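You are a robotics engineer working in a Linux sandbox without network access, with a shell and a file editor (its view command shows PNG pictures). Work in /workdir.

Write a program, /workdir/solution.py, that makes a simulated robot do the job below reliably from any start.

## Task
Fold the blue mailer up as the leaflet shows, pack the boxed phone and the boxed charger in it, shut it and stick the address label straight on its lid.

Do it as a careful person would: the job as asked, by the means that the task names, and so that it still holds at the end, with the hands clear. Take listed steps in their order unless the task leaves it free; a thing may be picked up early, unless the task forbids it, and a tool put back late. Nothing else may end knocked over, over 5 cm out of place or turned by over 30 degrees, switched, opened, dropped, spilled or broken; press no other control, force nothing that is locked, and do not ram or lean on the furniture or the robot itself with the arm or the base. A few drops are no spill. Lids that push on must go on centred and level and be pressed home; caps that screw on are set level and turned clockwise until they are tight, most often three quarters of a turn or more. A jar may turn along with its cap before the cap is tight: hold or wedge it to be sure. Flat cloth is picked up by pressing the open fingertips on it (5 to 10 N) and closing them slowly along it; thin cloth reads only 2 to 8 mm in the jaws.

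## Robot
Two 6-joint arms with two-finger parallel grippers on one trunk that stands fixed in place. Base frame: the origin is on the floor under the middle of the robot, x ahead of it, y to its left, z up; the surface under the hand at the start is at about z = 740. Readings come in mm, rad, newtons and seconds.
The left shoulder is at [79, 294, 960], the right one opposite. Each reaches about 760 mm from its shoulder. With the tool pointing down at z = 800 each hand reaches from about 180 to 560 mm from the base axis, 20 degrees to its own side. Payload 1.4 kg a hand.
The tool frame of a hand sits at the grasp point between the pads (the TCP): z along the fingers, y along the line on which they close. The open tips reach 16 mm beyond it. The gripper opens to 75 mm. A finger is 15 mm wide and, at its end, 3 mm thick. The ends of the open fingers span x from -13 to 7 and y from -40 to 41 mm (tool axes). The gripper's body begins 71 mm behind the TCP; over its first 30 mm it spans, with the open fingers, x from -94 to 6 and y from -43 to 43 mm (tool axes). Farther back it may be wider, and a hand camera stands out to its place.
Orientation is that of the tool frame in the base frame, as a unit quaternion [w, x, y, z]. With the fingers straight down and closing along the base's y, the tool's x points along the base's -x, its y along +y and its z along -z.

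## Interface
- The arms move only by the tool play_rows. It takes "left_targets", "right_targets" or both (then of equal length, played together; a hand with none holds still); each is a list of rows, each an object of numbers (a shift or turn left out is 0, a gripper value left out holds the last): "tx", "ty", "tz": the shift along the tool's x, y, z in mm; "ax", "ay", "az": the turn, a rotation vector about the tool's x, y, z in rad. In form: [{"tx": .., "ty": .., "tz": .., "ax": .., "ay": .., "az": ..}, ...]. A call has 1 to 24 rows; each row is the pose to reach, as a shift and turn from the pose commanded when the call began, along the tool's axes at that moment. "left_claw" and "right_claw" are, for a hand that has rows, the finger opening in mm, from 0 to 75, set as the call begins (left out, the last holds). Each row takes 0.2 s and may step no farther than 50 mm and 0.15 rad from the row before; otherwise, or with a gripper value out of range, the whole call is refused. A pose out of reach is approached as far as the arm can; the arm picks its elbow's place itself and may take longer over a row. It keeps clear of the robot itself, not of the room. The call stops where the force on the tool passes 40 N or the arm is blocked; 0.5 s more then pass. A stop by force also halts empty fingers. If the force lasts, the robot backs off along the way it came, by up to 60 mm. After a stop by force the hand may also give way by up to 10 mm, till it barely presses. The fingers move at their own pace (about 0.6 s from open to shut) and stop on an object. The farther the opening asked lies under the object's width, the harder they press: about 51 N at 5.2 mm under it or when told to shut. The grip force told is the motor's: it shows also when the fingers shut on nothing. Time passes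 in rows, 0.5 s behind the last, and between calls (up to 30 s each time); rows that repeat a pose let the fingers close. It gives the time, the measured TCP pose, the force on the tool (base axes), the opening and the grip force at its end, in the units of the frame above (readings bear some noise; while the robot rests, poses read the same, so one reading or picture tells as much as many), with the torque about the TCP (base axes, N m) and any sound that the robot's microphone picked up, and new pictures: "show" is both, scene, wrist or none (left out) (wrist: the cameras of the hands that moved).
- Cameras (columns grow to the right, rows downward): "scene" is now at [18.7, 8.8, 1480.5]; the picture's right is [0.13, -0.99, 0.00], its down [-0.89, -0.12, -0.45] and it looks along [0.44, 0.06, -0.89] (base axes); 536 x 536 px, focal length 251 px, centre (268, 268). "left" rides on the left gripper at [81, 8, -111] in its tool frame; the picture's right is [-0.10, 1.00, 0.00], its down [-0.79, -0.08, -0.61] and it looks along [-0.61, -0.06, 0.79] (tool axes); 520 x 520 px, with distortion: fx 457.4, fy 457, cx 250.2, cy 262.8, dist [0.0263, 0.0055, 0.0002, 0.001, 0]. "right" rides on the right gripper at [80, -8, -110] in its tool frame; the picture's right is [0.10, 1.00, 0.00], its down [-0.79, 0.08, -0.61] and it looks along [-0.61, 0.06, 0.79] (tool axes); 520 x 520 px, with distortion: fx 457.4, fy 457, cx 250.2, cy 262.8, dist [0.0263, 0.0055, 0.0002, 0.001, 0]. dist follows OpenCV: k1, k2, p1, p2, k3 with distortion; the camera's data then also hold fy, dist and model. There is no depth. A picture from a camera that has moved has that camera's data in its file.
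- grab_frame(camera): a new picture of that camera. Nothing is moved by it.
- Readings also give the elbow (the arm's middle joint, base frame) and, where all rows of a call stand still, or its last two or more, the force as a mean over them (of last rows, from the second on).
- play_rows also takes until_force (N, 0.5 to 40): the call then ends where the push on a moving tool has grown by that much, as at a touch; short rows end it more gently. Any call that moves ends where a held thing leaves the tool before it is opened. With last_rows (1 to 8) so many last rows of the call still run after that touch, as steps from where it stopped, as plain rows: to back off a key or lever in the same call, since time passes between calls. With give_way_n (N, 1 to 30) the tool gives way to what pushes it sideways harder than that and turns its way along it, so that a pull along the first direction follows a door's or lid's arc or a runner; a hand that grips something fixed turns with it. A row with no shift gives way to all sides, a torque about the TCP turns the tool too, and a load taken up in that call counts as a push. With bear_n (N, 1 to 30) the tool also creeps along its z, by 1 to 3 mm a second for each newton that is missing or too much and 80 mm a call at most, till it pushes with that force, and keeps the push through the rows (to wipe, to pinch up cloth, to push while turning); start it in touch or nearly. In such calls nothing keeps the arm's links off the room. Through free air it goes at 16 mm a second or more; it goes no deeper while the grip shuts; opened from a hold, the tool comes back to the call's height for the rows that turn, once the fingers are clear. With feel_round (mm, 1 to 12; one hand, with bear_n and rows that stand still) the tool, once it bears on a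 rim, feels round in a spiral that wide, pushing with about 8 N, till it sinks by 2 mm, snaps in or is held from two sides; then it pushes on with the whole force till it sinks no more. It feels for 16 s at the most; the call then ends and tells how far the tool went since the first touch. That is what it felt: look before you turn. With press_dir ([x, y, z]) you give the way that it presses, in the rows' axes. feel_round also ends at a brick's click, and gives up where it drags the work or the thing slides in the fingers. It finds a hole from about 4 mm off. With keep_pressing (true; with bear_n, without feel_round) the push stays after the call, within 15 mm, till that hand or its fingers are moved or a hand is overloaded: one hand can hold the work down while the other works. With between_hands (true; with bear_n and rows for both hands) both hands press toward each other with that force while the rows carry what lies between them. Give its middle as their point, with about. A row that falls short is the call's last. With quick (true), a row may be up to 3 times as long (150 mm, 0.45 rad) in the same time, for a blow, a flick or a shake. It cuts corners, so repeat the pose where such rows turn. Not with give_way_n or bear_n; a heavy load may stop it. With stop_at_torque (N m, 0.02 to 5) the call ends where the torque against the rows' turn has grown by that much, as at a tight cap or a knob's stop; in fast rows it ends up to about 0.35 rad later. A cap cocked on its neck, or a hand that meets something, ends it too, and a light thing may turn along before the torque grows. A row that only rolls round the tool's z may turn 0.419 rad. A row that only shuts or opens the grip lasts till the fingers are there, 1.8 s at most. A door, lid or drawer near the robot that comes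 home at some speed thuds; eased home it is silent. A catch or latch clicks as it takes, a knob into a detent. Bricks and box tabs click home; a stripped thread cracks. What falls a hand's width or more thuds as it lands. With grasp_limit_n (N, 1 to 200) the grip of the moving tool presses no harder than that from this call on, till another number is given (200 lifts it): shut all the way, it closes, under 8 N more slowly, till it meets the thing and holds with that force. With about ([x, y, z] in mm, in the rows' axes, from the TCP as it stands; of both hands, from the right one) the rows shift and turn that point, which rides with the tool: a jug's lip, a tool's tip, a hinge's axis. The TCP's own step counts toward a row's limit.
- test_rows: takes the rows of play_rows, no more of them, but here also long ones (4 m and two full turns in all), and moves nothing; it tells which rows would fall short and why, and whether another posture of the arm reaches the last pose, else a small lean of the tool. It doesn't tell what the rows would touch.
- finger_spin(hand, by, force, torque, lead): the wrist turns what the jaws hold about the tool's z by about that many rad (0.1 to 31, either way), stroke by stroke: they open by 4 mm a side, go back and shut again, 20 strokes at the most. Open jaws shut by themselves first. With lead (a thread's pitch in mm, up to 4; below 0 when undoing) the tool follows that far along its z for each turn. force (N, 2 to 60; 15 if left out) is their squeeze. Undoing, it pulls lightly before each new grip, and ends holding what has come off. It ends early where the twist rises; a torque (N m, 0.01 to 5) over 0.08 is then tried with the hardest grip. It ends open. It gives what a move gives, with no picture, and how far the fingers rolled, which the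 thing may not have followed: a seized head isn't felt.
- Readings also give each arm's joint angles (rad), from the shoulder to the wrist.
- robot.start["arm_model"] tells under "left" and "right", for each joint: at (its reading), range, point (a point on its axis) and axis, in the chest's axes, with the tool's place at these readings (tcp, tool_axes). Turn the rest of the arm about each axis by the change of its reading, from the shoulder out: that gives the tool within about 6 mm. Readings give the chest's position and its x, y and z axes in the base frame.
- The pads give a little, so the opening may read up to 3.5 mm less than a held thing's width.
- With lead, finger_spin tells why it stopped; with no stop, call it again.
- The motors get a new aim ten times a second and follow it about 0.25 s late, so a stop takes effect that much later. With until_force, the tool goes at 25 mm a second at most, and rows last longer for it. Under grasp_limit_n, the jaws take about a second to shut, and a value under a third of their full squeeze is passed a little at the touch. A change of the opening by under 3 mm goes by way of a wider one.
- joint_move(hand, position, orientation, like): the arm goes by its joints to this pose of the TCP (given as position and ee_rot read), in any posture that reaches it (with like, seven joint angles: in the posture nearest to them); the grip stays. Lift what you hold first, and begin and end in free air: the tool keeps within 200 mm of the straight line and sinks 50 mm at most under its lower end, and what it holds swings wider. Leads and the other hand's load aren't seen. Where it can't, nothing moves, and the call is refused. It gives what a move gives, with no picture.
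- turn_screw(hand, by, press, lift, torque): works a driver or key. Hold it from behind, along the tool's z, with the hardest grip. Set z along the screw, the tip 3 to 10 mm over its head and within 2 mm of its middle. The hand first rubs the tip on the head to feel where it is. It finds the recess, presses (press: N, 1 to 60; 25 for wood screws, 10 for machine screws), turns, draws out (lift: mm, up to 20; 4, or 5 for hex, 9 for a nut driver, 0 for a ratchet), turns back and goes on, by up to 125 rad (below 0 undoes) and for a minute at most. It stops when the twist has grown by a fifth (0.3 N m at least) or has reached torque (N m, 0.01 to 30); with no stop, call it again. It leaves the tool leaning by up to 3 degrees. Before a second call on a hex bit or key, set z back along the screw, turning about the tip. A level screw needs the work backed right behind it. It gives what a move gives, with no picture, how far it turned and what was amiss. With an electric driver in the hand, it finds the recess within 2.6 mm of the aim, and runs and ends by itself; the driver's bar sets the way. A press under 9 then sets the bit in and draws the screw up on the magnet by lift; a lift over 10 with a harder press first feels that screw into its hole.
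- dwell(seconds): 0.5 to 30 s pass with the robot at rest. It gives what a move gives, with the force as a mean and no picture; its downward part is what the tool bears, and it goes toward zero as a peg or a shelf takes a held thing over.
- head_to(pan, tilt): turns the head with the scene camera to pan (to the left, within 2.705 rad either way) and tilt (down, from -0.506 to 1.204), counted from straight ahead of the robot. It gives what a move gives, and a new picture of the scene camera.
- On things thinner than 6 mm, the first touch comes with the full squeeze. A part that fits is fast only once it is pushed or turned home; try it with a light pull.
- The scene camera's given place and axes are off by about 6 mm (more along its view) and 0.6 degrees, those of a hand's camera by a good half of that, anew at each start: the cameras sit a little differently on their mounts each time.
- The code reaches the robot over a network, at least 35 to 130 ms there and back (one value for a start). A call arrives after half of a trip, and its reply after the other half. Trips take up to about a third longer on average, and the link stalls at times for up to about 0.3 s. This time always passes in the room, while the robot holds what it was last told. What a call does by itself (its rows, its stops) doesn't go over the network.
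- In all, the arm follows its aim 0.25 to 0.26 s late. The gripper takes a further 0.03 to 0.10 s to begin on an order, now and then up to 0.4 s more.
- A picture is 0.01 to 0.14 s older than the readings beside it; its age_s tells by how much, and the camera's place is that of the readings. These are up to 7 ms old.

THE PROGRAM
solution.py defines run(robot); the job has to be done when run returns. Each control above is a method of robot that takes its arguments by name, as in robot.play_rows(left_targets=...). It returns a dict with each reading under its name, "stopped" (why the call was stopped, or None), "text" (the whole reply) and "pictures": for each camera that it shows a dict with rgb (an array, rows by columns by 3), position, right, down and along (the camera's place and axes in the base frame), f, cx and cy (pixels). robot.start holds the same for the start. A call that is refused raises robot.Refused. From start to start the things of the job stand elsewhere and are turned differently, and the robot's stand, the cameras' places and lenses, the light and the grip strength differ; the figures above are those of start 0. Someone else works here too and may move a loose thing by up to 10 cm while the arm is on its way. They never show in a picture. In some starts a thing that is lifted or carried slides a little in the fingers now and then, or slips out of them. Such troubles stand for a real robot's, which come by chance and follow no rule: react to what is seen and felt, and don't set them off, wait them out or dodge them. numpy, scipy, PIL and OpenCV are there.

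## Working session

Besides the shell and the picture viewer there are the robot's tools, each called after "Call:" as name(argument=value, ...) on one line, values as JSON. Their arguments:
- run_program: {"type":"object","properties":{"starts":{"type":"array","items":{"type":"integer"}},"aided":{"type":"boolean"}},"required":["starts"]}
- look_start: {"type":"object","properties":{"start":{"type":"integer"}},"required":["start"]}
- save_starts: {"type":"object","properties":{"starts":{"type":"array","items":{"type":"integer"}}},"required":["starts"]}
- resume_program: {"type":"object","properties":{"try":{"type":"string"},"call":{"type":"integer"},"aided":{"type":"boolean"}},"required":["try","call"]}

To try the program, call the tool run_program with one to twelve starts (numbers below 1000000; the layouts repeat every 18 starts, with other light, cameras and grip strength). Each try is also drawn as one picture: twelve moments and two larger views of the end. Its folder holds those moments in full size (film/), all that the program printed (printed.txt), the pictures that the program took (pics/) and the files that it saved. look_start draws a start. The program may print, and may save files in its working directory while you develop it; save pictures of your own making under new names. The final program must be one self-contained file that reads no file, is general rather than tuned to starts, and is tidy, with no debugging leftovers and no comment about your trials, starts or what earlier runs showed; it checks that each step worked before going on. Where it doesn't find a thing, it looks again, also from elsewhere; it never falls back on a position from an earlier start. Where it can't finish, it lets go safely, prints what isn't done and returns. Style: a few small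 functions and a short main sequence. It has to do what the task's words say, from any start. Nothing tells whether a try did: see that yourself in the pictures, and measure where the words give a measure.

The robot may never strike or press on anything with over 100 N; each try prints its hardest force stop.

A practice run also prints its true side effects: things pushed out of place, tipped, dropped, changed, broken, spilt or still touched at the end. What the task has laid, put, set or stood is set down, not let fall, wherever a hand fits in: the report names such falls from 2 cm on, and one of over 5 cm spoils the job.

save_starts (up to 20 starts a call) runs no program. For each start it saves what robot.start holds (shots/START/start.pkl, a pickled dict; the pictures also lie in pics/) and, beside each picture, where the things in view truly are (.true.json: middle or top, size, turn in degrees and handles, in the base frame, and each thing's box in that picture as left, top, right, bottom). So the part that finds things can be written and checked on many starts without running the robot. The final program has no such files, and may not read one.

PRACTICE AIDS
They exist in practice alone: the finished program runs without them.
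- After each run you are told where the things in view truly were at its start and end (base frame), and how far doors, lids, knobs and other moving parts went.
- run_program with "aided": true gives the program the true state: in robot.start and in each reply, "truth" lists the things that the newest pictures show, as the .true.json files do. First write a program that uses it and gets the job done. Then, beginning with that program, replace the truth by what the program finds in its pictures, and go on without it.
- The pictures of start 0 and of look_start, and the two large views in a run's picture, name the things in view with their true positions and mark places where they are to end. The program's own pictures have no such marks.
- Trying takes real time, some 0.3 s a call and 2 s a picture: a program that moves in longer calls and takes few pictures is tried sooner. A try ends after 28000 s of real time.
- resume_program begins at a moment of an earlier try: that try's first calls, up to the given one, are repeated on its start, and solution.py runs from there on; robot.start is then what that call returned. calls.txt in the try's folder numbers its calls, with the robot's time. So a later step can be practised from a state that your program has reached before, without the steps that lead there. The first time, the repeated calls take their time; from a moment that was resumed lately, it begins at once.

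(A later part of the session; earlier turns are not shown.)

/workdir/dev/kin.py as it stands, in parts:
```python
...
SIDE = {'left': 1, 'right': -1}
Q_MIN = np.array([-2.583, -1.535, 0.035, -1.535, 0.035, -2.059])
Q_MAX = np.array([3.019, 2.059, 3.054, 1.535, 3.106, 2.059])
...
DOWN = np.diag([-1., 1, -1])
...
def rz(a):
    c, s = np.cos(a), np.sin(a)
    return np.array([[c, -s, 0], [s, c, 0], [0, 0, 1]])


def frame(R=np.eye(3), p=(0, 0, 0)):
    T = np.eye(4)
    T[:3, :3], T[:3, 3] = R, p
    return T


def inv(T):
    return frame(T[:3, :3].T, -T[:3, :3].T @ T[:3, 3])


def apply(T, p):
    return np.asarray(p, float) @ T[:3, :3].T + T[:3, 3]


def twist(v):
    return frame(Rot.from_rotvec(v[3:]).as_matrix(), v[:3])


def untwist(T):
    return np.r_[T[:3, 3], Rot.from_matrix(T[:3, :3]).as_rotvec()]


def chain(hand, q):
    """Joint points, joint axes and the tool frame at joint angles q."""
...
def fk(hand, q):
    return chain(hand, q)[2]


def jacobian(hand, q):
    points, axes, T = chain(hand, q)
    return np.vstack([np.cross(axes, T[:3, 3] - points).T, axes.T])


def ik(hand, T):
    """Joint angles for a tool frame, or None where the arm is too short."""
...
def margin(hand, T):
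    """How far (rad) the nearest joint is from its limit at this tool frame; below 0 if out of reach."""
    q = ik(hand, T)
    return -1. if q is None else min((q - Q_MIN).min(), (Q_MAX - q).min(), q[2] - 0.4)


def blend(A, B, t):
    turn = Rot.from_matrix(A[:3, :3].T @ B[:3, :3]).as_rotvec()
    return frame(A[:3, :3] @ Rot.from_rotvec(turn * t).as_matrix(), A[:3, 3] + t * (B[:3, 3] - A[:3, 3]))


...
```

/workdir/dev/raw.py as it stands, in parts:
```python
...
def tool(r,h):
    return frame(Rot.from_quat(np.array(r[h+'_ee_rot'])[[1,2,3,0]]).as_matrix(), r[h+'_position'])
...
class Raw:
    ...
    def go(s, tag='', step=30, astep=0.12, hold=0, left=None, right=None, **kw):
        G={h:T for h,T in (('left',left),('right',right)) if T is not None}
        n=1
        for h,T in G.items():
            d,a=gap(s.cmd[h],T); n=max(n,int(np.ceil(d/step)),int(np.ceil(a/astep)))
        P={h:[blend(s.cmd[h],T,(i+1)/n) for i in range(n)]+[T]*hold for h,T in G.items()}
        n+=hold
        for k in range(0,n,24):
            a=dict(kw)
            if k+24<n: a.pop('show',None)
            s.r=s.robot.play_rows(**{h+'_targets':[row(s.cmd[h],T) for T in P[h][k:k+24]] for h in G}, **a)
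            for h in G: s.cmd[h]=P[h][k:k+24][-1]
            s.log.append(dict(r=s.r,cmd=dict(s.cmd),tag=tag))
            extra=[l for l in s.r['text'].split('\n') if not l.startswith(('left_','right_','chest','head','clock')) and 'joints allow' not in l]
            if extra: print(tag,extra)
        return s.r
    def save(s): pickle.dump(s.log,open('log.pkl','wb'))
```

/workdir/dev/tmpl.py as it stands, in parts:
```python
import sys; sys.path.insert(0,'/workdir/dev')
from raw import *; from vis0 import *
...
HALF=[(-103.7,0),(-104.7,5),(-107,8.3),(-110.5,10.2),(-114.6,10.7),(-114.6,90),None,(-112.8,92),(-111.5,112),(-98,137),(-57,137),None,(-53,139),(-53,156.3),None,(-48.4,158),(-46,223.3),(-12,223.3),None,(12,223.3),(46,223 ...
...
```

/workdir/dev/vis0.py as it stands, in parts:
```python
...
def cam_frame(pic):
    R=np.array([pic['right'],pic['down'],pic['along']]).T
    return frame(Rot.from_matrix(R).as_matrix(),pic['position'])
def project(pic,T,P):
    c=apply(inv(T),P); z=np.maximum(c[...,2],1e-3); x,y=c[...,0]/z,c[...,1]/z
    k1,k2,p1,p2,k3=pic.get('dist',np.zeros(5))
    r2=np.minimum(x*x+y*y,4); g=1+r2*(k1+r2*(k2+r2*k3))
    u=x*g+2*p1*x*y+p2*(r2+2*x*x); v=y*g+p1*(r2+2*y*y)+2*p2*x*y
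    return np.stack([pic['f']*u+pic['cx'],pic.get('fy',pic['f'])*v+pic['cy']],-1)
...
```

View /workdir/v/a.png

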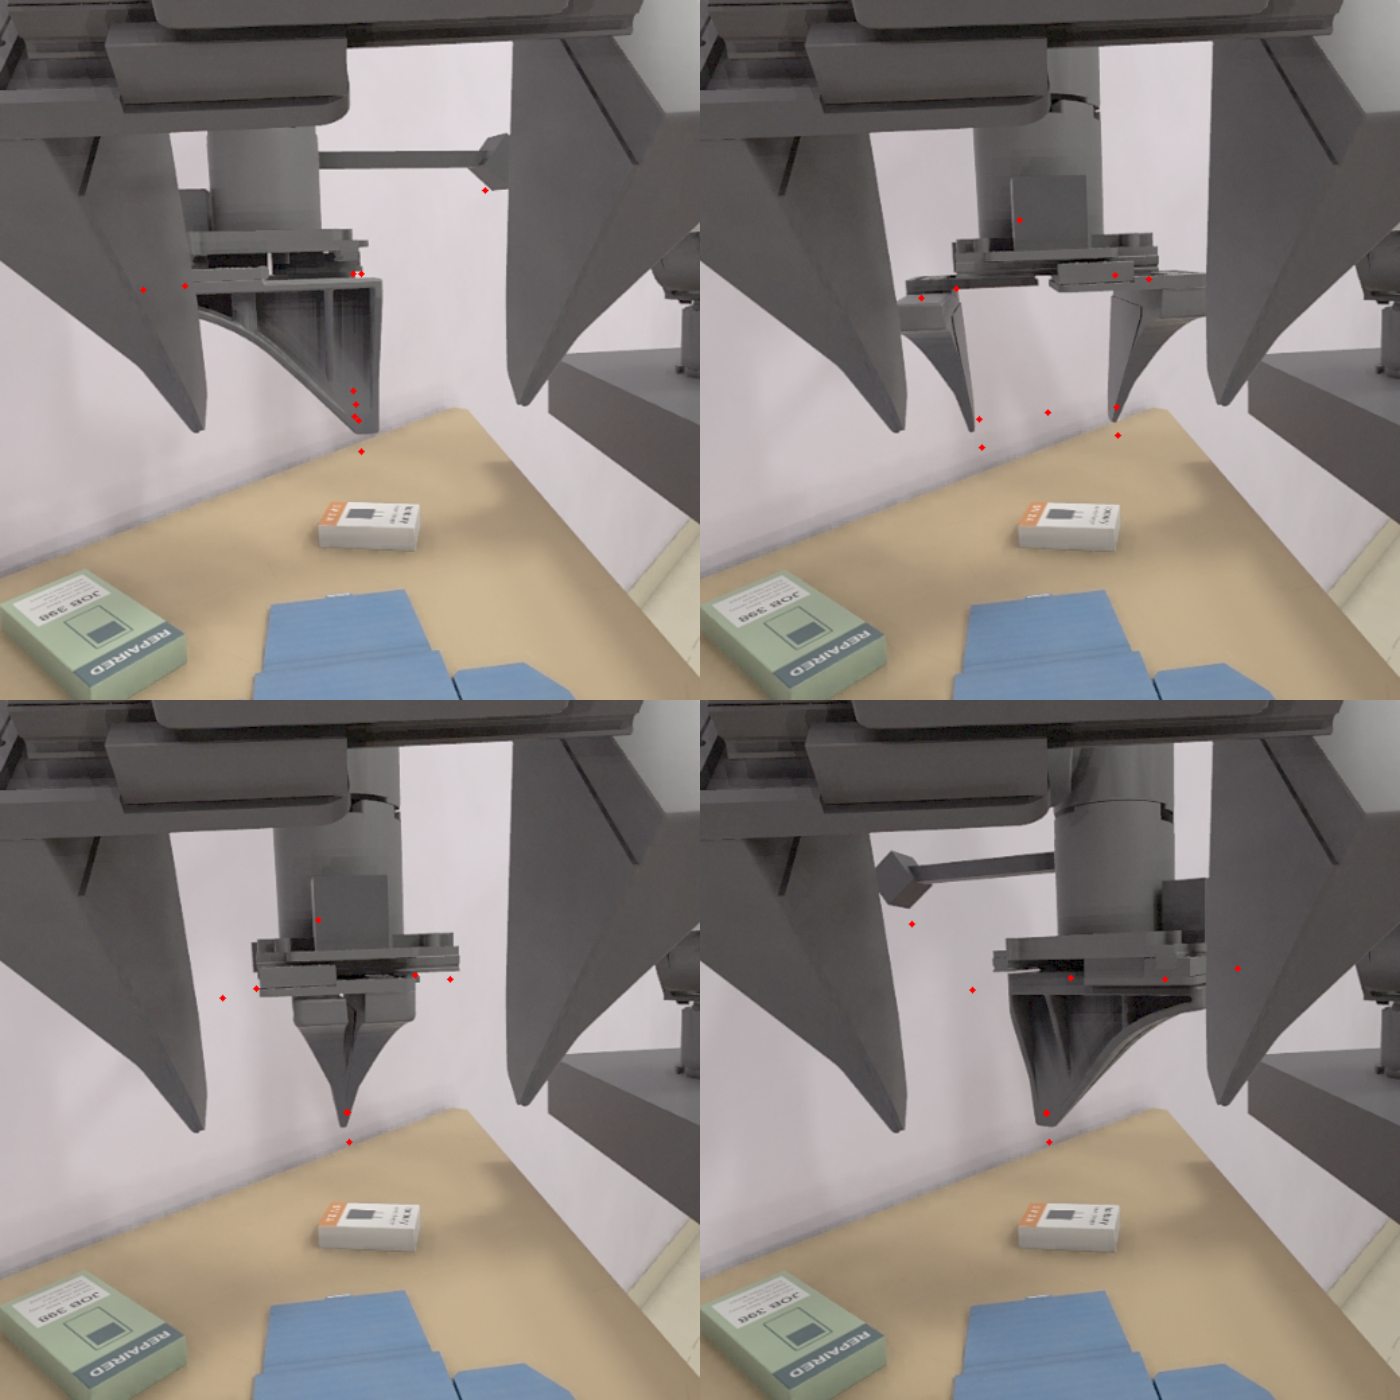

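```bash
cd /workdir
cat > solution.py <<'EOF'
import sys; sys.path.insert(0,'/workdir/dev')
from raw import *
np.set_printoptions(precision=1,suppress=True,linewidth=200)
def run(robot):
    b=Raw(robot); h='left'
    def rep(tag):
        r=b.r; q=ik(h,tool(r,h)); qc=ik(h,b.cmd[h])
        print(f'{tag:8s} t={r["clock"]:.1f}', b.cmd[h][:3,3], 'err',tool(r,h)[:3,3]-b.cmd[h][:3,3],'dq',np.round((qc-q)*1000).astype(int),'F',r[h+'_contact_force'],r[h+'_ft_torque'])
    b.go('park',right=frame(DOWN,[280,-330,1000]))
    P=np.array([370,60,830.])
    R=rz(-0.3)@DOWN
    b.go(left=frame(R,P),left_claw=0); rep('go')
    for k in range(3):
        b.r=robot.dwell(seconds=1); rep('dwell')
    for ax in (2,1):
        for d in (-2,-2,-4,-4,-10,2,2,4,4,10):
            P[ax]+=d; b.go(left=frame(R,P)); rep(f'{ax} {d}')
    P[2]=775; b.go('press',left=frame(R,P),step=10,show='wrist'); rep('down')
    for k in range(12):
        P[2]-=3; b.go('press',left=frame(R,P),show='wrist' if k%2 else 'none'); rep('press')
    for k in range(2):
        b.r=robot.dwell(seconds=3); rep('dwell')
    for k in range(4):
        P[0]+=5; b.go('slide',left=frame(R,P),show='wrist' if k%2 else 'none'); rep('slide')
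    P[2]=790; b.go(left=frame(R,P),step=10); rep('up')
    P[2]=735; b.go(left=frame(R,P),step=4,until_force=4); rep('until'); print(b.r['stopped'])
    b.go(left=frame(R,P),hold=2); rep('still')
    P[2]+=30; b.go(left=frame(R,P),step=10); rep('up30')
    b.r=robot.joint_move(hand=h,position=[370,60,830],orientation=[0,0,1,0]); b.cmd[h]=frame(DOWN,[370,60,830]); rep('jm'); print(b.r['text'])
    b.save()
EOF
```

```text
(no output)
```

Call:
run_program(starts=[0])

```text
start 0: the program ran to its end; ended at 52 s after 49 calls; force stops 0; side effects: none; picture: runs/005_start0/film.png
truly, at the start (base frame, mm): blue mailer middle [376.0, 36.0, 741.0], turned -86.0 degrees; boxed phone middle [547.0, -158.0, 749.0], turned 46.0 degrees; blue mailer inside top [380.0, 37.0, 743.0], turned -86.0 degrees; boxed charger middle [366.0, -279.0, 750.0], turned 77.0 degrees; address label middle [414.0, 384.0, 815.0], turned -90.0 degrees; blue mailer left wall top middle [363.0, 196.0, 741.0], turned to -0.0 degrees (shut 90.0, open 0.0); blue mailer left outer wall middle [366.0, 161.0, 741.0], turned to -0.0 degrees (shut 90.0, open 0.0); blue mailer left inner wall middle [360.0, 229.0, 741.0], turned to -0.0 degrees (shut 90.0, open 0.0); blue mailer left front ear middle [286.0, 142.0, 741.0], turned to -0.0 degrees (shut 90.0, open 0.0); blue mailer left back ear middle [448.0, 155.0, 741.0], turned to 0.0 degrees (shut 90.0, open 0.0); blue mailer front wall middle [293.0, 30.0, 741.0], turned to 0.0 degrees (shut 90.0, open 0.0); blue mailer right front ear middle [303.0, -82.0, 741.0], turned to -0.0 degrees (shut 90.0, open 0.0); blue mailer back wall middle [459.0, 43.0, 741.0], turned to -0.0 degrees (shut 90.0, open 0.0); blue mailer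 left lid wing middle [531.0, 154.0, 741.0], turned to 0.0 degrees (shut 90.0, open 0.0); label feeder middle [457.0, 384.0, 777.0], turned -90.0 degrees; blue mailer right inner wall middle [391.0, -157.0, 741.0], turned to -0.0 degrees (shut 90.0, open 0.0)
truly, at the end (base frame, mm): blue mailer middle [376.0, 36.0, 741.0], turned -86.0 degrees; boxed phone middle [547.0, -158.0, 749.0], turned 46.0 degrees; blue mailer inside top [380.0, 37.0, 743.0], turned -86.0 degrees; boxed charger middle [366.0, -279.0, 750.0], turned 77.0 degrees; blue mailer front wall middle [294.0, 30.0, 742.0], turned to 0.0 degrees (shut 90.0, open 0.0); blue mailer back wall middle [459.0, 43.0, 741.0], turned to 0.0 degrees (shut 90.0, open 0.0); blue mailer left outer wall middle [367.0, 161.0, 742.0], turned to 0.0 degrees (shut 90.0, open 0.0); blue mailer left front ear middle [286.0, 142.0, 742.0], turned to 0.0 degrees (shut 90.0, open 0.0); blue mailer left back ear middle [449.0, 155.0, 742.0], turned to 0.0 degrees (shut 90.0, open 0.0); blue mailer left wall top middle [364.0, 196.0, 742.0], turned to -0.0 degrees (shut 90.0, open 0.0); blue mailer right outer wall middle [386.0, -88.0, 742.0], turned to 0.0 degrees (shut 90.0, open 0.0); blue mailer right front ear middle [304.0, -82.0, 742.0], turned to 0.0 degrees (shut 90.0, open 0.0); blue mailer right back ear middle [466.0, -69.0, 742.0], turned to 0.0 degrees (shut 90.0, open 0.0); blue mailer left inner wall middle [361.0, 230.0, 742.0], turned to -0.0 degrees (shut 90.0, open 0.0); blue mailer lid middle [540.0, 49.0, 741.0], turned to -0.0 degrees (shut 90.0, open 0.0); blue mailer right wall top middle [389.0, -123.0, 742.0], turned to -0.0 degrees (shut 90.0, open 0.0)
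truly, parts that move: blue mailer left wall top turns from 90 (shut) to 0 (open) degrees: -0 at the start, -0 to -0 on the way, -0 at the end; blue mailer left outer wall turns from 90 (shut) to 0 (open) degrees: -0 at the start, -0 to -0 on the way, 0 at the end; blue mailer left inner wall turns from 90 (shut) to 0 (open) degrees: -0 at the start, -0 to -0 on the way, -0 at the end; blue mailer left front ear turns from 90 (shut) to 0 (open) degrees: -0 at the start, -0 to -0 on the way, 0 at the end; blue mailer left back ear turns from 90 (shut) to 0 (open) degrees: 0 at the start, 0 to 0 on the way, 0 at the end; blue mailer front wall turns from 90 (shut) to 0 (open) degrees: 0 at the start, 0 to 0 on the way, 0 at the end; blue mailer right front ear turns from 90 (shut) to 0 (open) degrees: -0 at the start, -0 to -0 on the way, 0 at the end; blue mailer back wall turns from 90 (shut) to 0 (open) degrees: -0 at the start, -0 to -0 on the way, 0 at the end
[ -2  43  12 -44  -1  -5] F [-4.1, 2.4, 8.6] [0.06, -0.09, 0.04]
dwell    t=39.4 [370.  60. 739.] err [ 2.  -2.7 19.9] dq [ -2  42  13 -45  -1  -5] F [-4.3, 1.0, 8.1] [0.03, -0.13, 0.01]
dwell    t=42.9 [370.  60. 739.] err [ 2.  -2.7 19.9] dq [ -2  42  13 -45  -1  -5] F [-4.1, 2.6, 8.5] [0.03, -0.13, 0.02]
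slide    t=43.7 [375.  60. 739.] err [-2.6 -2.5 19.7] dq [ -7  43   7 -52   1 -10] F [-5.9, 3.1, 8.0] [0.04, -0.12, 0.07]
slide    t=44.5 [380.  60. 739.] err [-7.5 -2.1 19.6] dq [-10  46  -3 -57   9 -11] F [-6.0, 2.1, 8.0] [0.01, -0.11, 0.08]
slide    t=45.3 [385.  60. 739.] err [-11.8  -1.8  19.7] dq [-13  43  -1 -72  15 -12] F [-7.6, 2.2, 8.5] [0.02, -0.08, 0.06]
slide    t=46.1 [390.  60. 739.] err [-16.1  -1.9  19.7] dq [-16  41  -2 -84  22 -14] F [-9.9, 3.4, 8.4] [0.04, -0.08, 0.1]
up       t=47.9 [390.  60. 790.] err [-5.8 -0.5 -9.3] dq [ -4 -18 -11  10  11  -7] F [-0.1, 0.0, -2.3] [-0.1, 0.0, 0.04]
 ["stopped in row 2 (left hand): the force on the tool changed by as much as was asked; the commanded pose now lies on the row's line, as far along as the tool got"]
until    t=48.9 [390.  60. 735.] err [-6.1 -1.5 45. ] dq [  -5   88   28 -134   13   -6] F [-0.4, -0.2, -0.4] [-0.04, -0.05, 0.01]
stopped in row 2 (left hand): the force on the tool changed by as much as was asked; the commanded pose now lies on the row's line, as far along as the tool got
still    t=50.1 [390.  60. 735.] err [-6.1 -1.5 45. ] dq [  -5   88   28 -134   13   -6] F [0.4, 0.9, -0.1] [-0.02, 0.0, 0.02]
up30     t=51.3 [390.  60. 765.] err [-8.8  0.6 36. ] dq [  -5   55   45 -138   14   -7] F [-0.3, 0.2, -2.6] [-0.03, -0.01, -0.01]
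jm       t=52.2 [370.  60. 830.] err [-1.4 -2.4 -3.3] dq [ -5 -14   8  -1   7   6] F [5.3, -4.5, -0.8] [-0.04, 0.01, -0.1]
clock: 52.2
left_position: [368.6, 57.6, 826.7]
left_ee_rot: [-0.005, 0.005, 1.0, -0.001]
left_contact_force: [5.3, -4.5, -0.8]
left_ft_torque: [-0.04, 0.01, -0.1]
left_width: 0.0
left_finger_force: 25.3
left_joint angles: [0.6, 0.724, 0.0, 1.456, 0.969, 1.562, 0.59]
left_elbow: [220.5, 191.4, 1159.2]
right_position: [278.7, -330.5, 998.8]
right_ee_rot: [-0.004, 0.004, 1.0, -0.002]
right_contact_force: [0.0, -0.1, 0.7]
right_ft_torque: [0.0, -0.02, 0.0]
right_width: 75.0
right_finger_force: 0.0
right_joint angles: [-0.113, -0.019, 0.0, 1.772, 1.398, 1.574, -0.108]
right_elbow: [75.5, -301.4, 1223.4]
chest position: [-0.1, -0.1, 960.0]
chest axes: [[1.0, 0.0, 0.0], [0.0, 1.0, 0.0], [0.0, 0.0, 1.0]]
head pan, tilt: [0.136, 1.107]
```

```bash
cd /workdir; head -38 runs/005_start0/printed.txt
```

```text
go       t=3.8 [370.  60. 830.] err [-1.8  3.4  3. ] dq [  4  14 -12  -7  -4 -10] F [-6.5, 5.5, 0.2] [0.02, 0.05, 0.01]
dwell    t=5.4 [370.  60. 830.] err [-1.8  3.2  3.1] dq [  4  14 -12  -6  -3  -9] F [-5.0, 3.2, 0.7] [-0.01, 0.04, 0.0]
dwell    t=7.0 [370.  60. 830.] err [-1.8  3.1  3.1] dq [  4  14 -12  -6  -3  -9] F [-4.9, 3.2, 1.3] [0.0, -0.02, 0.02]
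dwell    t=8.6 [370.  60. 830.] err [-1.7  3.   3.1] dq [  3  13 -11  -6  -3  -8] F [-4.4, 3.8, 1.2] [0.01, 0.05, 0.05]
2 -2     t=9.3 [370.  60. 828.] err [-1.4  2.6  4.3] dq [  3  13  -5 -11  -3  -8] F [-3.4, 2.9, 1.2] [0.0, 0.02, 0.02]
2 -2     t=10.1 [370.  60. 826.] err [-0.4  2.9  4.3] dq [  5  11  -2 -13  -3  -8] F [-7.4, 4.6, 0.1] [0.03, 0.01, 0.08]
2 -4     t=10.9 [370.  60. 822.] err [2.  0.7 5. ] dq [ 4 11  3 -6 -2 -7] F [-0.2, 1.3, 2.2] [0.08, 0.08, 0.09]
2 -4     t=11.7 [370.  60. 818.] err [ 3.  -0.7  6.1] dq [ 3 11  9 -7 -2 -8] F [0.6, 1.1, 1.9] [0.02, 0.03, 0.03]
2 -10    t=12.5 [370.  60. 808.] err [ 3.7 -1.2  5.6] dq [ 3  8 13 -8 -2 -8] F [0.1, 1.0, 1.3] [0.0, 0.03, 0.04]
2 2      t=13.3 [370.  60. 810.] err [ 3.3 -0.8  3.1] dq [ 3  6  5  1 -2 -8] F [1.2, 0.6, 0.9] [0.02, 0.0, 0.05]
2 2      t=14.1 [370.  60. 812.] err [ 2.9 -0.8  1.1] dq [ 2  1  4  4 -3 -9] F [-1.7, 1.9, -0.1] [-0.04, -0.02, 0.02]
2 4      t=14.9 [370.  60. 816.] err [ 0.7  0.8 -2.1] dq [ 2 -5 -1  4 -4 -9] F [-0.8, 0.5, -0.5] [0.02, -0.05, 0.04]
2 4      t=15.7 [370.  60. 820.] err [-1.   2.1 -5.4] dq [  3 -10  -8   8  -2  -8] F [-2.9, 2.9, -0.7] [0.02, -0.07, 0.03]
2 10     t=16.4 [370.  60. 830.] err [-2.7  3.5 -9.2] dq [  3 -20  -8   4  -3  -8] F [2.6, -1.0, -1.0] [-0.03, -0.02, 0.06]
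1 -2     t=17.2 [370.  58. 830.] err [-2.6  4.7 -9. ] dq [  5 -16 -14   8  -4  -6] F [-0.2, 1.2, -2.2] [-0.03, 0.01, 0.0]
1 -2     t=18.0 [370.  56. 830.] err [-1.2  4.  -7.3] dq [  6 -11 -13  10  -2  -1] F [-1.1, 1.6, -2.6] [-0.03, -0.04, -0.03]
1 -4     t=18.8 [370.  52. 830.] err [ 0.8  3.2 -3.8] dq [  6  -4 -10  10  -3   5] F [-1.4, 2.6, -0.1] [-0.04, -0.04, -0.05]
1 -4     t=19.6 [370.  48. 830.] err [1.  1.6 0.2] dq [ 3  6 -9  8 -3  4] F [-0.3, 2.1, 0.7] [0.04, 0.01, -0.03]
1 -10    t=20.4 [370.  38. 830.] err [2.4 2.6 2.8] dq [  7  13 -10   7  -1   7] F [-7.3, 7.1, 0.1] [-0.08, -0.04, -0.04]
1 2      t=21.2 [370.  40. 830.] err [2.8 0.6 3. ] dq [ 4  9 -1  5 -2  5] F [-3.0, 3.2, 0.7] [-0.02, -0.03, -0.01]
1 2      t=22.0 [370.  42. 830.] err [ 3.4 -1.2  3. ] dq [ 2  6  5  4 -2  1] F [3.5, -2.4, 0.5] [0.03, 0.0, -0.03]
1 4      t=22.8 [370.  46. 830.] err [ 1.1 -1.6  0.4] dq [-2 -4  9 -3 -4 -7] F [3.1, -3.1, 0.5] [0.01, 0.03, 0.04]
1 4      t=23.6 [370.  50. 830.] err [-1.6 -2.7 -2.4] dq [ -8 -13  11  -6  -2 -11] F [3.5, -4.1, 0.5] [0.03, 0.02, 0.03]
1 10     t=24.4 [370.  60. 830.] err [-2.7 -1.4 -7.1] dq [ -7 -24   9  -4  -3 -10] F [5.5, -4.6, -1.8] [0.05, 0.05, 0.04]
down     t=26.2 [370.  60. 775.] err [ 1.  -3.1  6.5] dq [-5 17  1 -3 -3 -8] F [-3.3, 2.2, 2.5] [0.01, 0.0, 0.02]
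press    t=27.0 [370.  60. 772.] err [ 1.7 -3.3  6.9] dq [-5 17  3 -4 -4 -8] F [-1.0, -1.5, 1.4] [0.03, 0.03, 0.06]
press    t=27.8 [370.  60. 769.] err [ 1.6 -3.3  6.6] dq [-5 15  4 -5 -3 -8] F [-0.8, -0.8, 2.3] [0.01, 0.05, 0.03]
press    t=28.6 [370.  60. 766.] err [ 1.9 -2.8  6.7] dq [-4 17  1 -2 -4 -7] F [0.1, -1.6, 2.1] [0.01, 0.02, 0.04]
press    t=29.4 [370.  60. 763.] err [ 1.7 -2.8  6. ] dq [-4 15  2 -3 -3 -7] F [1.3, -1.4, 2.7] [0.03, 0.03, 0.05]
press    t=30.2 [370.  60. 760.] err [ 1.4 -2.6  6. ] dq [-3 15  2 -4 -2 -6] F [0.3, -0.4, 2.0] [0.02, 0.05, 0.04]
press    t=31.0 [370.  60. 757.] err [ 2.1 -2.8  6. ] dq [-3 14  3 -3 -3 -6] F [-0.7, -0.9, 0.9] [0.05, 0.05, 0.06]
press    t=31.8 [370.  60. 754.] err [ 1.3 -3.   5.4] dq [-4 12  5 -6 -1 -7] F [-4.1, 1.7, 3.2] [0.06, 0.07, 0.01]
press    t=32.6 [370.  60. 751.] err [ 1.5 -2.7  8.4] dq [ -3  20   3 -11  -2  -6] F [-1.7, 0.3, 3.9] [0.06, 0.02, 0.02]
press    t=33.4 [370.  60. 748.] err [ 1.5 -2.7 11.2] dq [ -3  26   5 -18  -2  -6] F [-1.3, 0.8, 4.6] [0.07, -0.01, 0.04]
press    t=34.2 [370.  60. 745.] err [ 1.5 -2.7 14. ] dq [ -3  31   9 -28  -1  -6] F [-4.3, 2.1, 5.0] [0.02, -0.07, 0.01]
press    t=35.0 [370.  60. 742.] err [ 1.6 -2.7 16.9] dq [ -3  37  10 -36  -1  -6] F [-4.3, 1.9, 6.8] [0.06, -0.1, 0.04]
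press    t=35.8 [370.  60. 739.] err [ 1.9 -2.6 19.8] dq [ -2  43  12 -44  -1  -5] F [-4.1, 2.4, 8.6] [0.06, -0.09, 0.04]
dwell    t=39.4 [370.  60. 739.] err [ 2.  -2.7 19.9] dq [ -2  42  13 -45  -1  -5] F [-4.3, 1.0, 8.1] [0.03, -0.13, 0.01]
```

```bash
cd /workdir
cat > dev/mkcal.py <<'EOF'
import sys; sys.path.insert(0,'/workdir/dev')
from raw import *; from vis0 import *; from ctl import *
from scipy.optimize import least_squares
np.set_printoptions(precision=2,suppress=True,linewidth=200)
F=pickle.load(open('/workdir/dev/fits.pkl','rb')); out={}
for run,M in (('003_start0',frame(rz(np.radians(4.4)),[376,36,740])),('003_start3',frame(rz(np.radians(-6)),[367,50,740]))):
    L=pickle.load(open(f'/workdir/runs/{run}/log.pkl','rb')); D=[]
    for k,e in enumerate(L):
        if e['tag']=='cal':
            h,pic=list(e['r']['pictures'].items())[0]; T,info=F[run,k]
            if not info or info['mad']>.4 or info['n']<120: continue
            q=ik(h,tool(e['r'],h)); qc=ik(h,e['cmd'][h])
            D.append(dict(h=h,q=q,way=np.clip((qc-q)/DRAG,-1,1),X=inv(tool(e['r'],h))@cam_frame(pic),T=T,P=info['P'][::8],pic=pic))
    n=len(ARM_SPREAD)
    def parts(x): return {'left':x[:n]*ARM_SPREAD,'right':x[n:2*n]*ARM_SPREAD},M@twist([x[-3]*.5,x[-2]*.5,0,0,0,x[-1]*.004])
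    def cam(E,d): return true_tool(d['h'],d['q'],d['way'],E[d['h']])@twist(E[d['h']][-6:])@d['X']
    def res(x):
        E,MM=parts(x)
        return np.concatenate([(project(d['pic'],inv(MM)@cam(E,d),d['P'])-project(d['pic'],d['T'],d['P'])).ravel()*2/np.sqrt(len(d['P'])) for d in D]+[x])
    r=least_squares(res,np.zeros(2*n+3),loss='soft_l1'); E,MM=parts(r.x)
    tip=np.array([apply(MM@d['T']@inv(d['X']),[0,0,0])-apply(cam(E,d)@inv(d['X']),[0,0,0]) for d in D])
    print(run,np.sqrt((tip**2).mean(0)),r.x[:n],r.x[n:],sep='\n')
    out[run[4:]]=(E,MM)
pickle.dump(out,open('/workdir/dev/cal.pkl','wb'))
EOF
cat > dev/ctl.py <<'EOF'
from kin import *

STIFF = np.array([80, 80, 80, 10, 10, 10]) * 1e3       # N mm / rad
DRAG = np.array([6, 16, 11, 7, 3, 8]) * 1e-3           # joint friction as a lag, rad
HOME_Q = np.array([.4, .6, 1.5, 1., 1.57, 0])
# joint zeros, flex under gravity, gain errors, backlash, arm mount, camera mount
ARM_SPREAD = np.r_[.015, .02, .02, .03, .03, .05, 0, 2e-3, 4e-3, .015, .01, .01, np.full(6, .01), np.full(6, 2e-3),
                   1, 1, 1, .01, .015, .005, 4, 4, 4, .005, .005, .005]


def sag(hand, q):
    """Torque (N m) of the arm's own weight about each joint."""
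    points, axes, T = chain(hand, q)
    spots = [(points[1] + points[2]) / 2, (points[2] + points[3]) / 2, (points[3] + points[4]) / 2, apply(T, [-35, 0, -115])]
    out = np.zeros(6)
    for spot, mass, n in zip(spots, (1.4, 1., .5, .9), (2, 3, 4, 6)):
        arm = spot - points[:n]
        out[:n] += mass * 9.81e-3 * (axes[:n, 1] * arm[:, 0] - axes[:n, 0] * arm[:, 1])
    return out


def true_tool(hand, q, way, e):
    """Where the tool is at motor angles q, by the error model e."""
    base = frame(p=[60, 300 * SIDE[hand], 960])
    bent = q + e[:6] + e[6:12] * sag(hand, q) + e[12:18] * (q - HOME_Q) + e[18:24] * way
    return base @ twist(e[24:30]) @ inv(base) @ fk(hand, bent)


def read_tool(reply, hand):
    return frame(Rot.from_quat(np.array(reply[hand + '_ee_rot'])[[1, 2, 3, 0]]).as_matrix(), reply[hand + '_position'])


class Arm:
    def __init__(self, hand, reply):
        self.hand = hand
        self.err = np.zeros(len(ARM_SPREAD))
        self.aim = read_tool(reply, hand)
        self.way = np.zeros(6)
        self.load = np.zeros(6)
        self.read(reply)
        self.goal_q = self.q
        self.goal = self.pose

    def read(self, reply):
        self.q = ik(self.hand, read_tool(reply, self.hand))
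        self.width = reply[self.hand + '_width']

    @property
    def pose(self):
        return true_tool(self.hand, self.q, self.way, self.err)

    @property
    def lag(self):
        return ik(self.hand, self.aim) - self.q

    def motors(self, T):
        q = ik(self.hand, T)
        for _ in range(3):
            q = q + ik(self.hand, T) - ik(self.hand, true_tool(self.hand, q, self.way, self.err))
        return q

    def push(self):
        """Force (N) that the fingertips exert, from how far the joints lag."""
        J = jacobian(self.hand, self.q)
        arm = self.pose[:3, :3] @ [0, 0, 16]
        J = J[:3] + np.cross(J[3:].T, arm).T
        w = 1 / (STIFF * DRAG)
        return np.linalg.lstsq(J.T * w[:, None], STIFF * (self.lag - .7 * DRAG * self.way) * w, rcond=None)[0]

    def command(self, T, force):
        q = self.motors(T)
        self.way = np.clip(self.way + (q - self.goal_q) / 1.5e-3, -1, 1)
        J = jacobian(self.hand, q)
        torque = J.T @ np.r_[force, np.cross(T[:3, :3] @ [0, 0, 16], force)]
        self.goal, self.goal_q = T, q
        return fk(self.hand, np.clip(q + DRAG * self.way + torque / STIFF + self.load, Q_MIN + .02, Q_MAX - .02))
EOF
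time python3 dev/mkcal.py
```

```text
003_start0
[0.48 0.57 0.47]
[-0.16  0.64 -1.13  0.68  0.16  0.21 -0.    0.53  0.86  0.72  0.92  0.06  0.04  0.1   0.5   0.08 -0.67  0.01 -1.59 -1.18 -0.94 -0.81 -0.43 -1.23  2.46 -0.25 -0.73 -0.18 -1.4   0.05  0.37  0.05 -0.04
  1.07  0.49 -0.02]
[ 0.53 -0.19  0.29 -0.54  0.24 -1.57 -0.    0.46  0.1   0.91  0.51  0.12  0.22  0.3   0.27  0.06 -0.65 -0.   -1.23 -0.32 -0.12 -0.29 -0.03 -1.37 -0.19  0.11  0.43 -0.13 -1.05  0.16  1.55 -0.14 -1.1
 -0.12 -0.79 -0.08 -0.39  0.1   1.98]
003_start3
[0.44 0.58 0.55]
[ 0.45 -0.3  -0.29 -1.11 -0.33 -0.27  0.    0.48  0.35  0.25  0.47  0.23 -0.36  0.47  0.35 -0.14 -0.54 -0.04 -1.34 -1.05 -0.51 -1.06 -0.44 -1.03 -5.17 -0.01  0.17  0.49 -0.45 -0.14 -0.37 -0.08 -0.59
 -0.03 -0.05  0.03]
[ 0.34 -0.41 -0.31  0.34  0.66 -0.98 -0.    1.38  0.35  0.55  0.98  0.19 -0.38 -1.34  0.18 -0.37 -0.28  0.01 -0.94 -0.55 -0.29 -0.62 -0.41 -0.49  0.69  2.01  0.31 -0.21 -1.27  0.11  1.92  0.11 -0.07
  0.77  0.26 -0.08  0.26 -0.46 -0.89]
real	0m35.143s
user	0m37.589s
sys	0m0.247s
```

```bash
cd /workdir; cat >> dev/ctl.py <<'EOF'


def lean(yaw, to=0., tilt=0.):
    """Fingers down with the camera looking toward yaw, then tilted to point toward `to` (degrees)."""
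    yaw, to, tilt = np.radians([yaw, to, tilt])
    return rz(to) @ ry(-tilt) @ rz(yaw - to) @ DOWN


def at(point, R, finger=0.):
    """The tool frame that puts the fingertips, or the tip `finger` mm along y, on a point."""
    return frame(R, np.asarray(point, float) - R @ [0, finger, 16])


class Rig:
    def __init__(self, robot):
        self.robot = robot
        self.reply = robot.start
        self.arms = {hand: Arm(hand, robot.start) for hand in SIDE}

    def play(self, aims, **options):
        rows = {hand + '_targets': [dict(zip(('tx', 'ty', 'tz', 'ax', 'ay', 'az'), map(float, untwist(inv(self.arms[hand].aim) @ T))))
                                    for T in path] for hand, path in aims.items()}
        self.reply = self.robot.play_rows(**rows, **options)
        for hand, path in aims.items():
            self.arms[hand].aim = path[-1]
        for arm in self.arms.values():
            arm.read(self.reply)

    def move(self, paths, step=25., force=None, claw=None, settle=0, hold=0, show='none'):
        """Take the hands through their lists of true tool frames, side by side."""
        paths = {hand: [self.arms[hand].goal] + (path if isinstance(path, list) else [path]) for hand, path in paths.items()}
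        force = force or {}
        aims = {hand: [] for hand in paths}
        for k in range(max(map(len, paths.values())) - 1):
            legs = {hand: (path[min(k, len(path) - 1)], path[min(k + 1, len(path) - 1)]) for hand, path in paths.items()}
            n = int(np.ceil(max(1, *(max(d / step, a / min(.11, step / 100)) for d, a in (gap(*leg) for leg in legs.values())))))
            for hand, leg in legs.items():
                for i in range(n):
                    aim = self.arms[hand].command(blend(*leg, (i + 1) / n), force.get(hand, np.zeros(3)))
                    aims[hand].append(aim)
        dense = {hand: [] for hand in aims}
        last = {hand: self.arms[hand].aim for hand in aims}
        for k in range(len(next(iter(aims.values())))):
            n = int(np.ceil(max(1, *(max(d / 45, a / .14) for d, a in (gap(last[hand], aims[hand][k]) for hand in aims)))))
            for hand in aims:
                dense[hand] += [blend(last[hand], aims[hand][k], (i + 1) / n) for i in range(n)]
                last[hand] = aims[hand][k]
        for hand in dense:
            dense[hand] += [last[hand]] * hold
        count = len(next(iter(dense.values())))
        claws = {hand + '_claw': float(width) for hand, width in (claw or {}).items()}
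        for k in range(0, count, 24):
            self.play({hand: path[k:k + 24] for hand, path in dense.items()}, show=show if k + 24 >= count and not settle else 'none', **claws)
            claws = {}
        for k in range(settle):
            self.play({hand: [self.arms[hand].mend(force.get(hand, np.zeros(3)))] for hand in paths}, show=show if k == settle - 1 else 'none')
EOF
python3 - <<'EOF'
s=open('/workdir/dev/ctl.py').read()
s=s.replace('''Q_MIN + .02, Q_MAX - .02))
''','''Q_MIN + .02, Q_MAX - .02))

    def mend(self, force):
        """The aim that takes out what the joints still miss of their goal."""
        miss = self.goal_q - self.q
        back = (miss * self.way < 0) & (np.abs(miss) > 2e-3)
        step = miss * np.where((miss * self.way > 0) | back, 1, 0) + np.where(back, -1.6 * DRAG * self.way, 0)
        self.way = np.where(back, -self.way, self.way)
        return fk(self.hand, ik(self.hand, self.aim) + step)
''')
open('/workdir/dev/ctl.py','w').write(s)
EOF
cat > dev/exp.py <<'EOF'
import pickle, cv2, os
from ctl import *
np.set_printoptions(precision=1,suppress=True,linewidth=220)
AB={'front wall':'F','back wall':'B','lid':'Lid','tuck flap':'Tk','left front ear':'lfe','right front ear':'rfe','left back ear':'lbe','right back ear':'rbe','left outer wall':'lo','left wall top':'lt','left inner wall':'li','right outer wall':'ro','right wall top':'rt','right inner wall':'ri','left lid wing':'lw','right lid wing':'rw'}
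class Spy:
    def __init__(s,robot,n=0): s.r=robot; s.n=n; s.start=robot.start; s.Refused=robot.Refused; s.pics=[]; s.last=robot.start; s.tag=''; s.rec=[]
    def __getattr__(s,name):
        def f(**kw):
            r=getattr(s.r,name)(**kw); s.n+=1
            extra=[l for l in r['text'].split('\n') if not l.startswith(('left_','right_','chest','head','clock','taken')) and 'joints allow' not in l]
            if extra: print('   !',s.n,extra)
            for c,p in (r.get('pictures') or {}).items():
                s.pics.append((s.n,c,s.tag,p))
            s.last=r
            return r
        return f
def truth(r): return {t['name']:t for t in r.get('truth',[])}
def angles(r):
    T=truth(r); o=' '.join(f"{a}={T['blue mailer '+n]['now']:.0f}" for n,a in AB.items() if 'blue mailer '+n in T and abs(T['blue mailer '+n]['now'])>.5)
    if 'blue mailer' in T: m=T['blue mailer']; o=f"M{[int(v) for v in m['centre']]} {m['yaw']+90:.0f} t{m['tilt']:.0f} "+o
    return o
class X(Rig):
    def setup(s,start):
        E,s.M=pickle.load(open('/workdir/dev/cal.pkl','rb'))[start]
        for h,a in s.arms.items(): a.err=E[h]; a.goal=a.pose
    def rep(s,tag,hands=('left','right')):
        o=f'{s.robot.n:3d} {tag:10s}'
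        for h in hands:
            a=s.arms[h]; p=apply(inv(s.M)@a.pose,[0,0,16]); g=apply(inv(s.M)@a.goal,[0,0,16])
            o+=f' {h[0]} {p} e{p-g} f{s.M[:3,:3].T@a.push()} w{a.width:.0f}'
        print(o,'|',angles(s.robot.last))
    def go(s,left=None,right=None,fl=None,fr=None,cl=None,cr=None,tag=None,**kw):
        P={h:([s.M@t for t in T] if isinstance(T,list) else s.M@T) for h,T in (('left',left),('right',right)) if T is not None}
        for h,T in P.items():
            m=min(margin(h,t) for t in (T if isinstance(T,list) else [T]))
            if m<.05: print('MARGIN',tag,h,m)
        s.robot.tag=tag or ''
        s.move(P,force={h:s.M[:3,:3]@np.array(f,float) for h,f in (('left',fl),('right',fr)) if f is not None},claw={h:c for h,c in (('left',cl),('right',cr)) if c is not None},**kw)
        if tag: s.rep(tag,list(P))
    def snap(s,*cams,tag=''):
        s.robot.tag=tag
        for c in cams:
            r=s.robot.grab_frame(camera=c); print('    snap',s.robot.n,c,tag,angles(r))
    def keep(s,name):
        rob=s.robot; s.robot=None; s.n=rob.n; rep=s.reply; s.reply=None
        pickle.dump(s,open(f'state_{name}.pkl','wb')); s.robot=rob; s.reply=rep; print('KEEP',name,rob.n)
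    @staticmethod
    def load(robot,path):
        s=pickle.load(open('/workdir/runs/'+path,'rb')); s.robot=Spy(robot,s.n); s.reply=robot.start; return s
    def sheet(s,cols=4,size=390):
        ims=[]
        for n,c,tag,p in s.robot.pics:
            im=p['rgb'][:,:,::-1]
            if c=='scene':
                from vis0 import project,cam_frame
                u=project(p,cam_frame(p),s.M[:3,3]+[20,0,30]).astype(int); im=im[max(0,u[1]-90):u[1]+90,max(0,u[0]-90):u[0]+90]
            else: im=im[::-1,::-1]
            im=cv2.resize((255*(im/255.)**.7).astype(np.uint8),(size,size),interpolation=cv2.INTER_CUBIC if c=='scene' else cv2.INTER_AREA)
            cv2.putText(im,f'{n} {c} {tag}',(4,18),0,.6,(0,255,255),2); ims.append(im)
        while len(ims)%cols: ims.append(ims[0]*0)
        for k in range(0,len(ims),cols*3):
            part=ims[k:k+cols*3]
            cv2.imwrite(f'/workdir/v/s{k//(cols*3)}.png',np.vstack([np.hstack(part[i:i+cols]) for i in range(0,len(part),cols)]))
EOF
cat > solution.py <<'EOF'
import sys; sys.path.insert(0,'/workdir/dev')
from exp import *
def run(robot):
    x=X(Spy(robot)); x.setup('start0')
    H=lean(-90,-90,30)
    x.go(left=at([10,40,100],H),right=at([-130,-60,150],lean(70)),cl=0,cr=75,tag='pre')
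    x.go(left=at([10,40,12],H),step=15,tag='l',settle=1)
    x.go(left=at([10,40,3],H),fl=[0,0,-12],step=4,tag='hold',show='scene')
    x.keep('hold')
    for name,tilt,claw in (('vert',0,0),('r45c',45,0),('r45o',45,75),('r65o',65,75)):
        R=lean(90,0,tilt); f=(claw/2+1.5 if claw else 0)
        P=lambda a,z: at([a,-40,z],R,f)
        x.go(right=P(-128,50),cr=claw,tag=name)
        x.go(right=P(-124,10),step=10,tag=name,settle=1)
        x.go(right=P(-122,0),fr=[0,0,-1.5],step=3,tag='down')
        x.go(right=P(-112,0),fr=[3,0,-1.5],step=3,tag='in')
        for z in (3,8,16):
            x.go(right=P(-112+z/4,z),fr=[3,0,0],step=2,tag='up')
        x.snap('right','left',tag=name)
        x.go(right=[P(-135,16),P(-135,50)],step=10,tag='out')
    x.sheet()
EOF
```

```text
(no output)
```

Call:
run_program(starts=[0], aided=true)

```text
start 0: the program crashed; ended at 21 s after 18 calls; force stops 0; side effects: pc mailer is still touched; picture: runs/006_start0/film.png
truly, at the start (base frame, mm): blue mailer middle [376.0, 36.0, 741.0], turned -86.0 degrees; boxed phone middle [547.0, -158.0, 749.0], turned 46.0 degrees; blue mailer inside top [380.0, 37.0, 743.0], turned -86.0 degrees; boxed charger middle [366.0, -279.0, 750.0], turned 77.0 degrees; address label middle [414.0, 384.0, 815.0], turned -90.0 degrees; blue mailer left wall top middle [363.0, 196.0, 741.0], turned to -0.0 degrees (shut 90.0, open 0.0); blue mailer left outer wall middle [366.0, 161.0, 741.0], turned to -0.0 degrees (shut 90.0, open 0.0); blue mailer left inner wall middle [360.0, 229.0, 741.0], turned to -0.0 degrees (shut 90.0, open 0.0); blue mailer left front ear middle [286.0, 142.0, 741.0], turned to -0.0 degrees (shut 90.0, open 0.0); blue mailer left back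 ear middle [448.0, 155.0, 741.0], turned to 0.0 degrees (shut 90.0, open 0.0); blue mailer front wall middle [293.0, 30.0, 741.0], turned to 0.0 degrees (shut 90.0, open 0.0); blue mailer right front ear middle [303.0, -82.0, 741.0], turned to -0.0 degrees (shut 90.0, open 0.0); blue mailer back wall middle [459.0, 43.0, 741.0], turned to -0.0 degrees (shut 90.0, open 0.0); blue mailer left lid wing middle [531.0, 154.0, 741.0], turned to 0.0 degrees (shut 90.0, open 0.0); label feeder middle [457.0, 384.0, 777.0], turned -90.0 degrees; blue mailer right inner wall middle [391.0, -157.0, 741.0], turned to -0.0 degrees (shut 90.0, open 0.0)
truly, at the end (base frame, mm): blue mailer middle [376.0, 36.0, 741.0], turned -86.0 degrees; boxed phone middle [547.0, -158.0, 749.0], turned 46.0 degrees; blue mailer inside top [380.0, 36.0, 743.0], turned -86.0 degrees; boxed charger middle [366.0, -279.0, 750.0], turned 77.0 degrees; blue mailer left outer wall middle [366.0, 161.0, 741.0], turned to 0.0 degrees (shut 90.0, open 0.0); blue mailer back wall middle [459.0, 43.0, 741.0], turned to 0.0 degrees (shut 90.0, open 0.0); blue mailer front wall middle [293.0, 30.0, 742.0], turned to 0.0 degrees (shut 90.0, open 0.0); blue mailer left back ear middle [448.0, 155.0, 741.0], turned to 0.0 degrees (shut 90.0, open 0.0); blue mailer right front ear middle [303.0, -82.0, 742.0], turned to 0.0 degrees (shut 90.0, open 0.0); blue mailer left front ear middle [286.0, 142.0, 742.0], turned to 0.0 degrees (shut 90.0, open 0.0); blue mailer left wall top middle [363.0, 196.0, 742.0], turned to -0.0 degrees (shut 90.0, open 0.0); blue mailer left inner wall middle [360.0, 229.0, 742.0], turned to -0.0 degrees (shut 90.0, open 0.0); blue mailer lid middle [540.0, 49.0, 742.0], turned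 to -0.0 degrees (shut 90.0, open 0.0); blue mailer right outer wall middle [385.0, -88.0, 741.0], turned to 0.0 degrees (shut 90.0, open 0.0); blue mailer right back ear middle [466.0, -70.0, 742.0], turned to 0.0 degrees (shut 90.0, open 0.0); blue mailer right inner wall middle [391.0, -157.0, 742.0], turned to -0.0 degrees (shut 90.0, open 0.0)
truly, parts that move: blue mailer left wall top turns from 90 (shut) to 0 (open) degrees: -0 at the start, -0 to -0 on the way, -0 at the end; blue mailer left outer wall turns from 90 (shut) to 0 (open) degrees: -0 at the start, -0 to -0 on the way, 0 at the end; blue mailer left inner wall turns from 90 (shut) to 0 (open) degrees: -0 at the start, -0 to -0 on the way, -0 at the end; blue mailer left front ear turns from 90 (shut) to 0 (open) degrees: -0 at the start, -0 to -0 on the way, 0 at the end; blue mailer left back ear turns from 90 (shut) to 0 (open) degrees: 0 at the start, 0 to 0 on the way, 0 at the end; blue mailer front wall turns from 90 (shut) to 0 (open) degrees: 0 at the start, 0 to 0 on the way, 0 at the end; blue mailer right front ear turns from 90 (shut) to 0 (open) degrees: -0 at the start, -0 to -0 on the way, 0 at the end; blue mailer back wall turns from 90 (shut) to 0 (open) degrees: -0 at the start, -0 to -0 on the way, 0 at the end
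 | M[376, 36, 741] 4 t0 
   ! 12 ['right hand out of reach, approached as far as the arm can: row 3 (row 3: the arm would meet the other arm; short by 4.0 mm and 0.0 rad)']
 12 up         r [-124.5  -43.3    0.8] e[-16.5  -3.3 -15.2] f[ 2.   0.4 10.4] w0 | M[376, 36, 741] 4 t0 
    snap 13 right vert M[376, 36, 741] 4 t0 
    snap 14 left vert M[376, 36, 741] 4 t0 
 15 out        r [-155.3  -52.7   15.2] e[-20.3 -12.7 -34.8] f[ 0.7  2.2 22.1] w0 | M[376, 36, 741] 4 t0 
   ! 16 ["right hand out of reach, approached as far as the arm can: row 2 (row 2: the arm would meet the robot's body; short by 2.0 mm and 0.052 rad)"]
 16 r45c       r [-161.7  -53.4   12.1] e[-33.7 -13.4 -37.9] f[37.8 -1.8 10.2] w0 | M[376, 36, 741] 4 t0 
   ! 17 ["right hand out of reach, approached as far as the arm can: row 1 (row 1: the arm would meet the robot's body; short by 9.0 mm and 0.017 rad)"]
Traceback (most recent call last):
  File "solution.py", line 14, in run
    x.go(right=P(-124,10),step=10,tag=name,settle=1)
    ~~~~^^^^^^^^^^^^^^^^^^^^^^^^^^^^^^^^^^^^^^^^^^^^
  File "/workdir/dev/exp.py", line 38, in go
    s.move(P,force={h:s.M[:3,:3]@np.array(f,float) for h,f in (('left',fl),('right',fr)) if f is not None},claw={h:c for h,c in (('left',cl),('right',cr)) if c is not None},**kw)
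    ~~~~~~^^^^^^^^^^^^^^^^^^^^^^^^^^^^^^^^^^^^^^^^^^^^^^^^^^^^^^^^^^^^^^^^^^^^^^^^^^^^^^^^^^^^^^^^^^^^^^^^^^^^^^^^^^^^^^^^^^^^^^^^^^^^^^^^^^^^^^^^^^^^^^^^^^^^^^^^^^^^^^^^^^^^^^^^
  File "/workdir/dev/ctl.py", line 140, in move
    self.play({hand: [self.arms[hand].mend(force.get(hand, np.zeros(3)))] for hand in paths}, show=show if k == settle - 1 else 'none')
    ~~~~~~~~~^^^^^^^^^^^^^^^^^^^^^^^^^^^^^^^^^^^^^^^^^^^^^^^^^^^^^^^^^^^^^^^^^^^^^^^^^^^^^^^^^^^^^^^^^^^^^^^^^^^^^^^^^^^^^^^^^^^^^^^^^^
  File "/workdir/dev/ctl.py", line 107, in play
    self.reply = self.robot.play_rows(**rows, **options)
                 ~~~~~~~~~~~~~~~~~~~~^^^^^^^^^^^^^^^^^^^
  File "/workdir/dev/exp.py", line 9, in f
    r=getattr(s.r,name)(**kw); s.n+=1
Refused: row 1 steps farther than a row can; nothing moved
```

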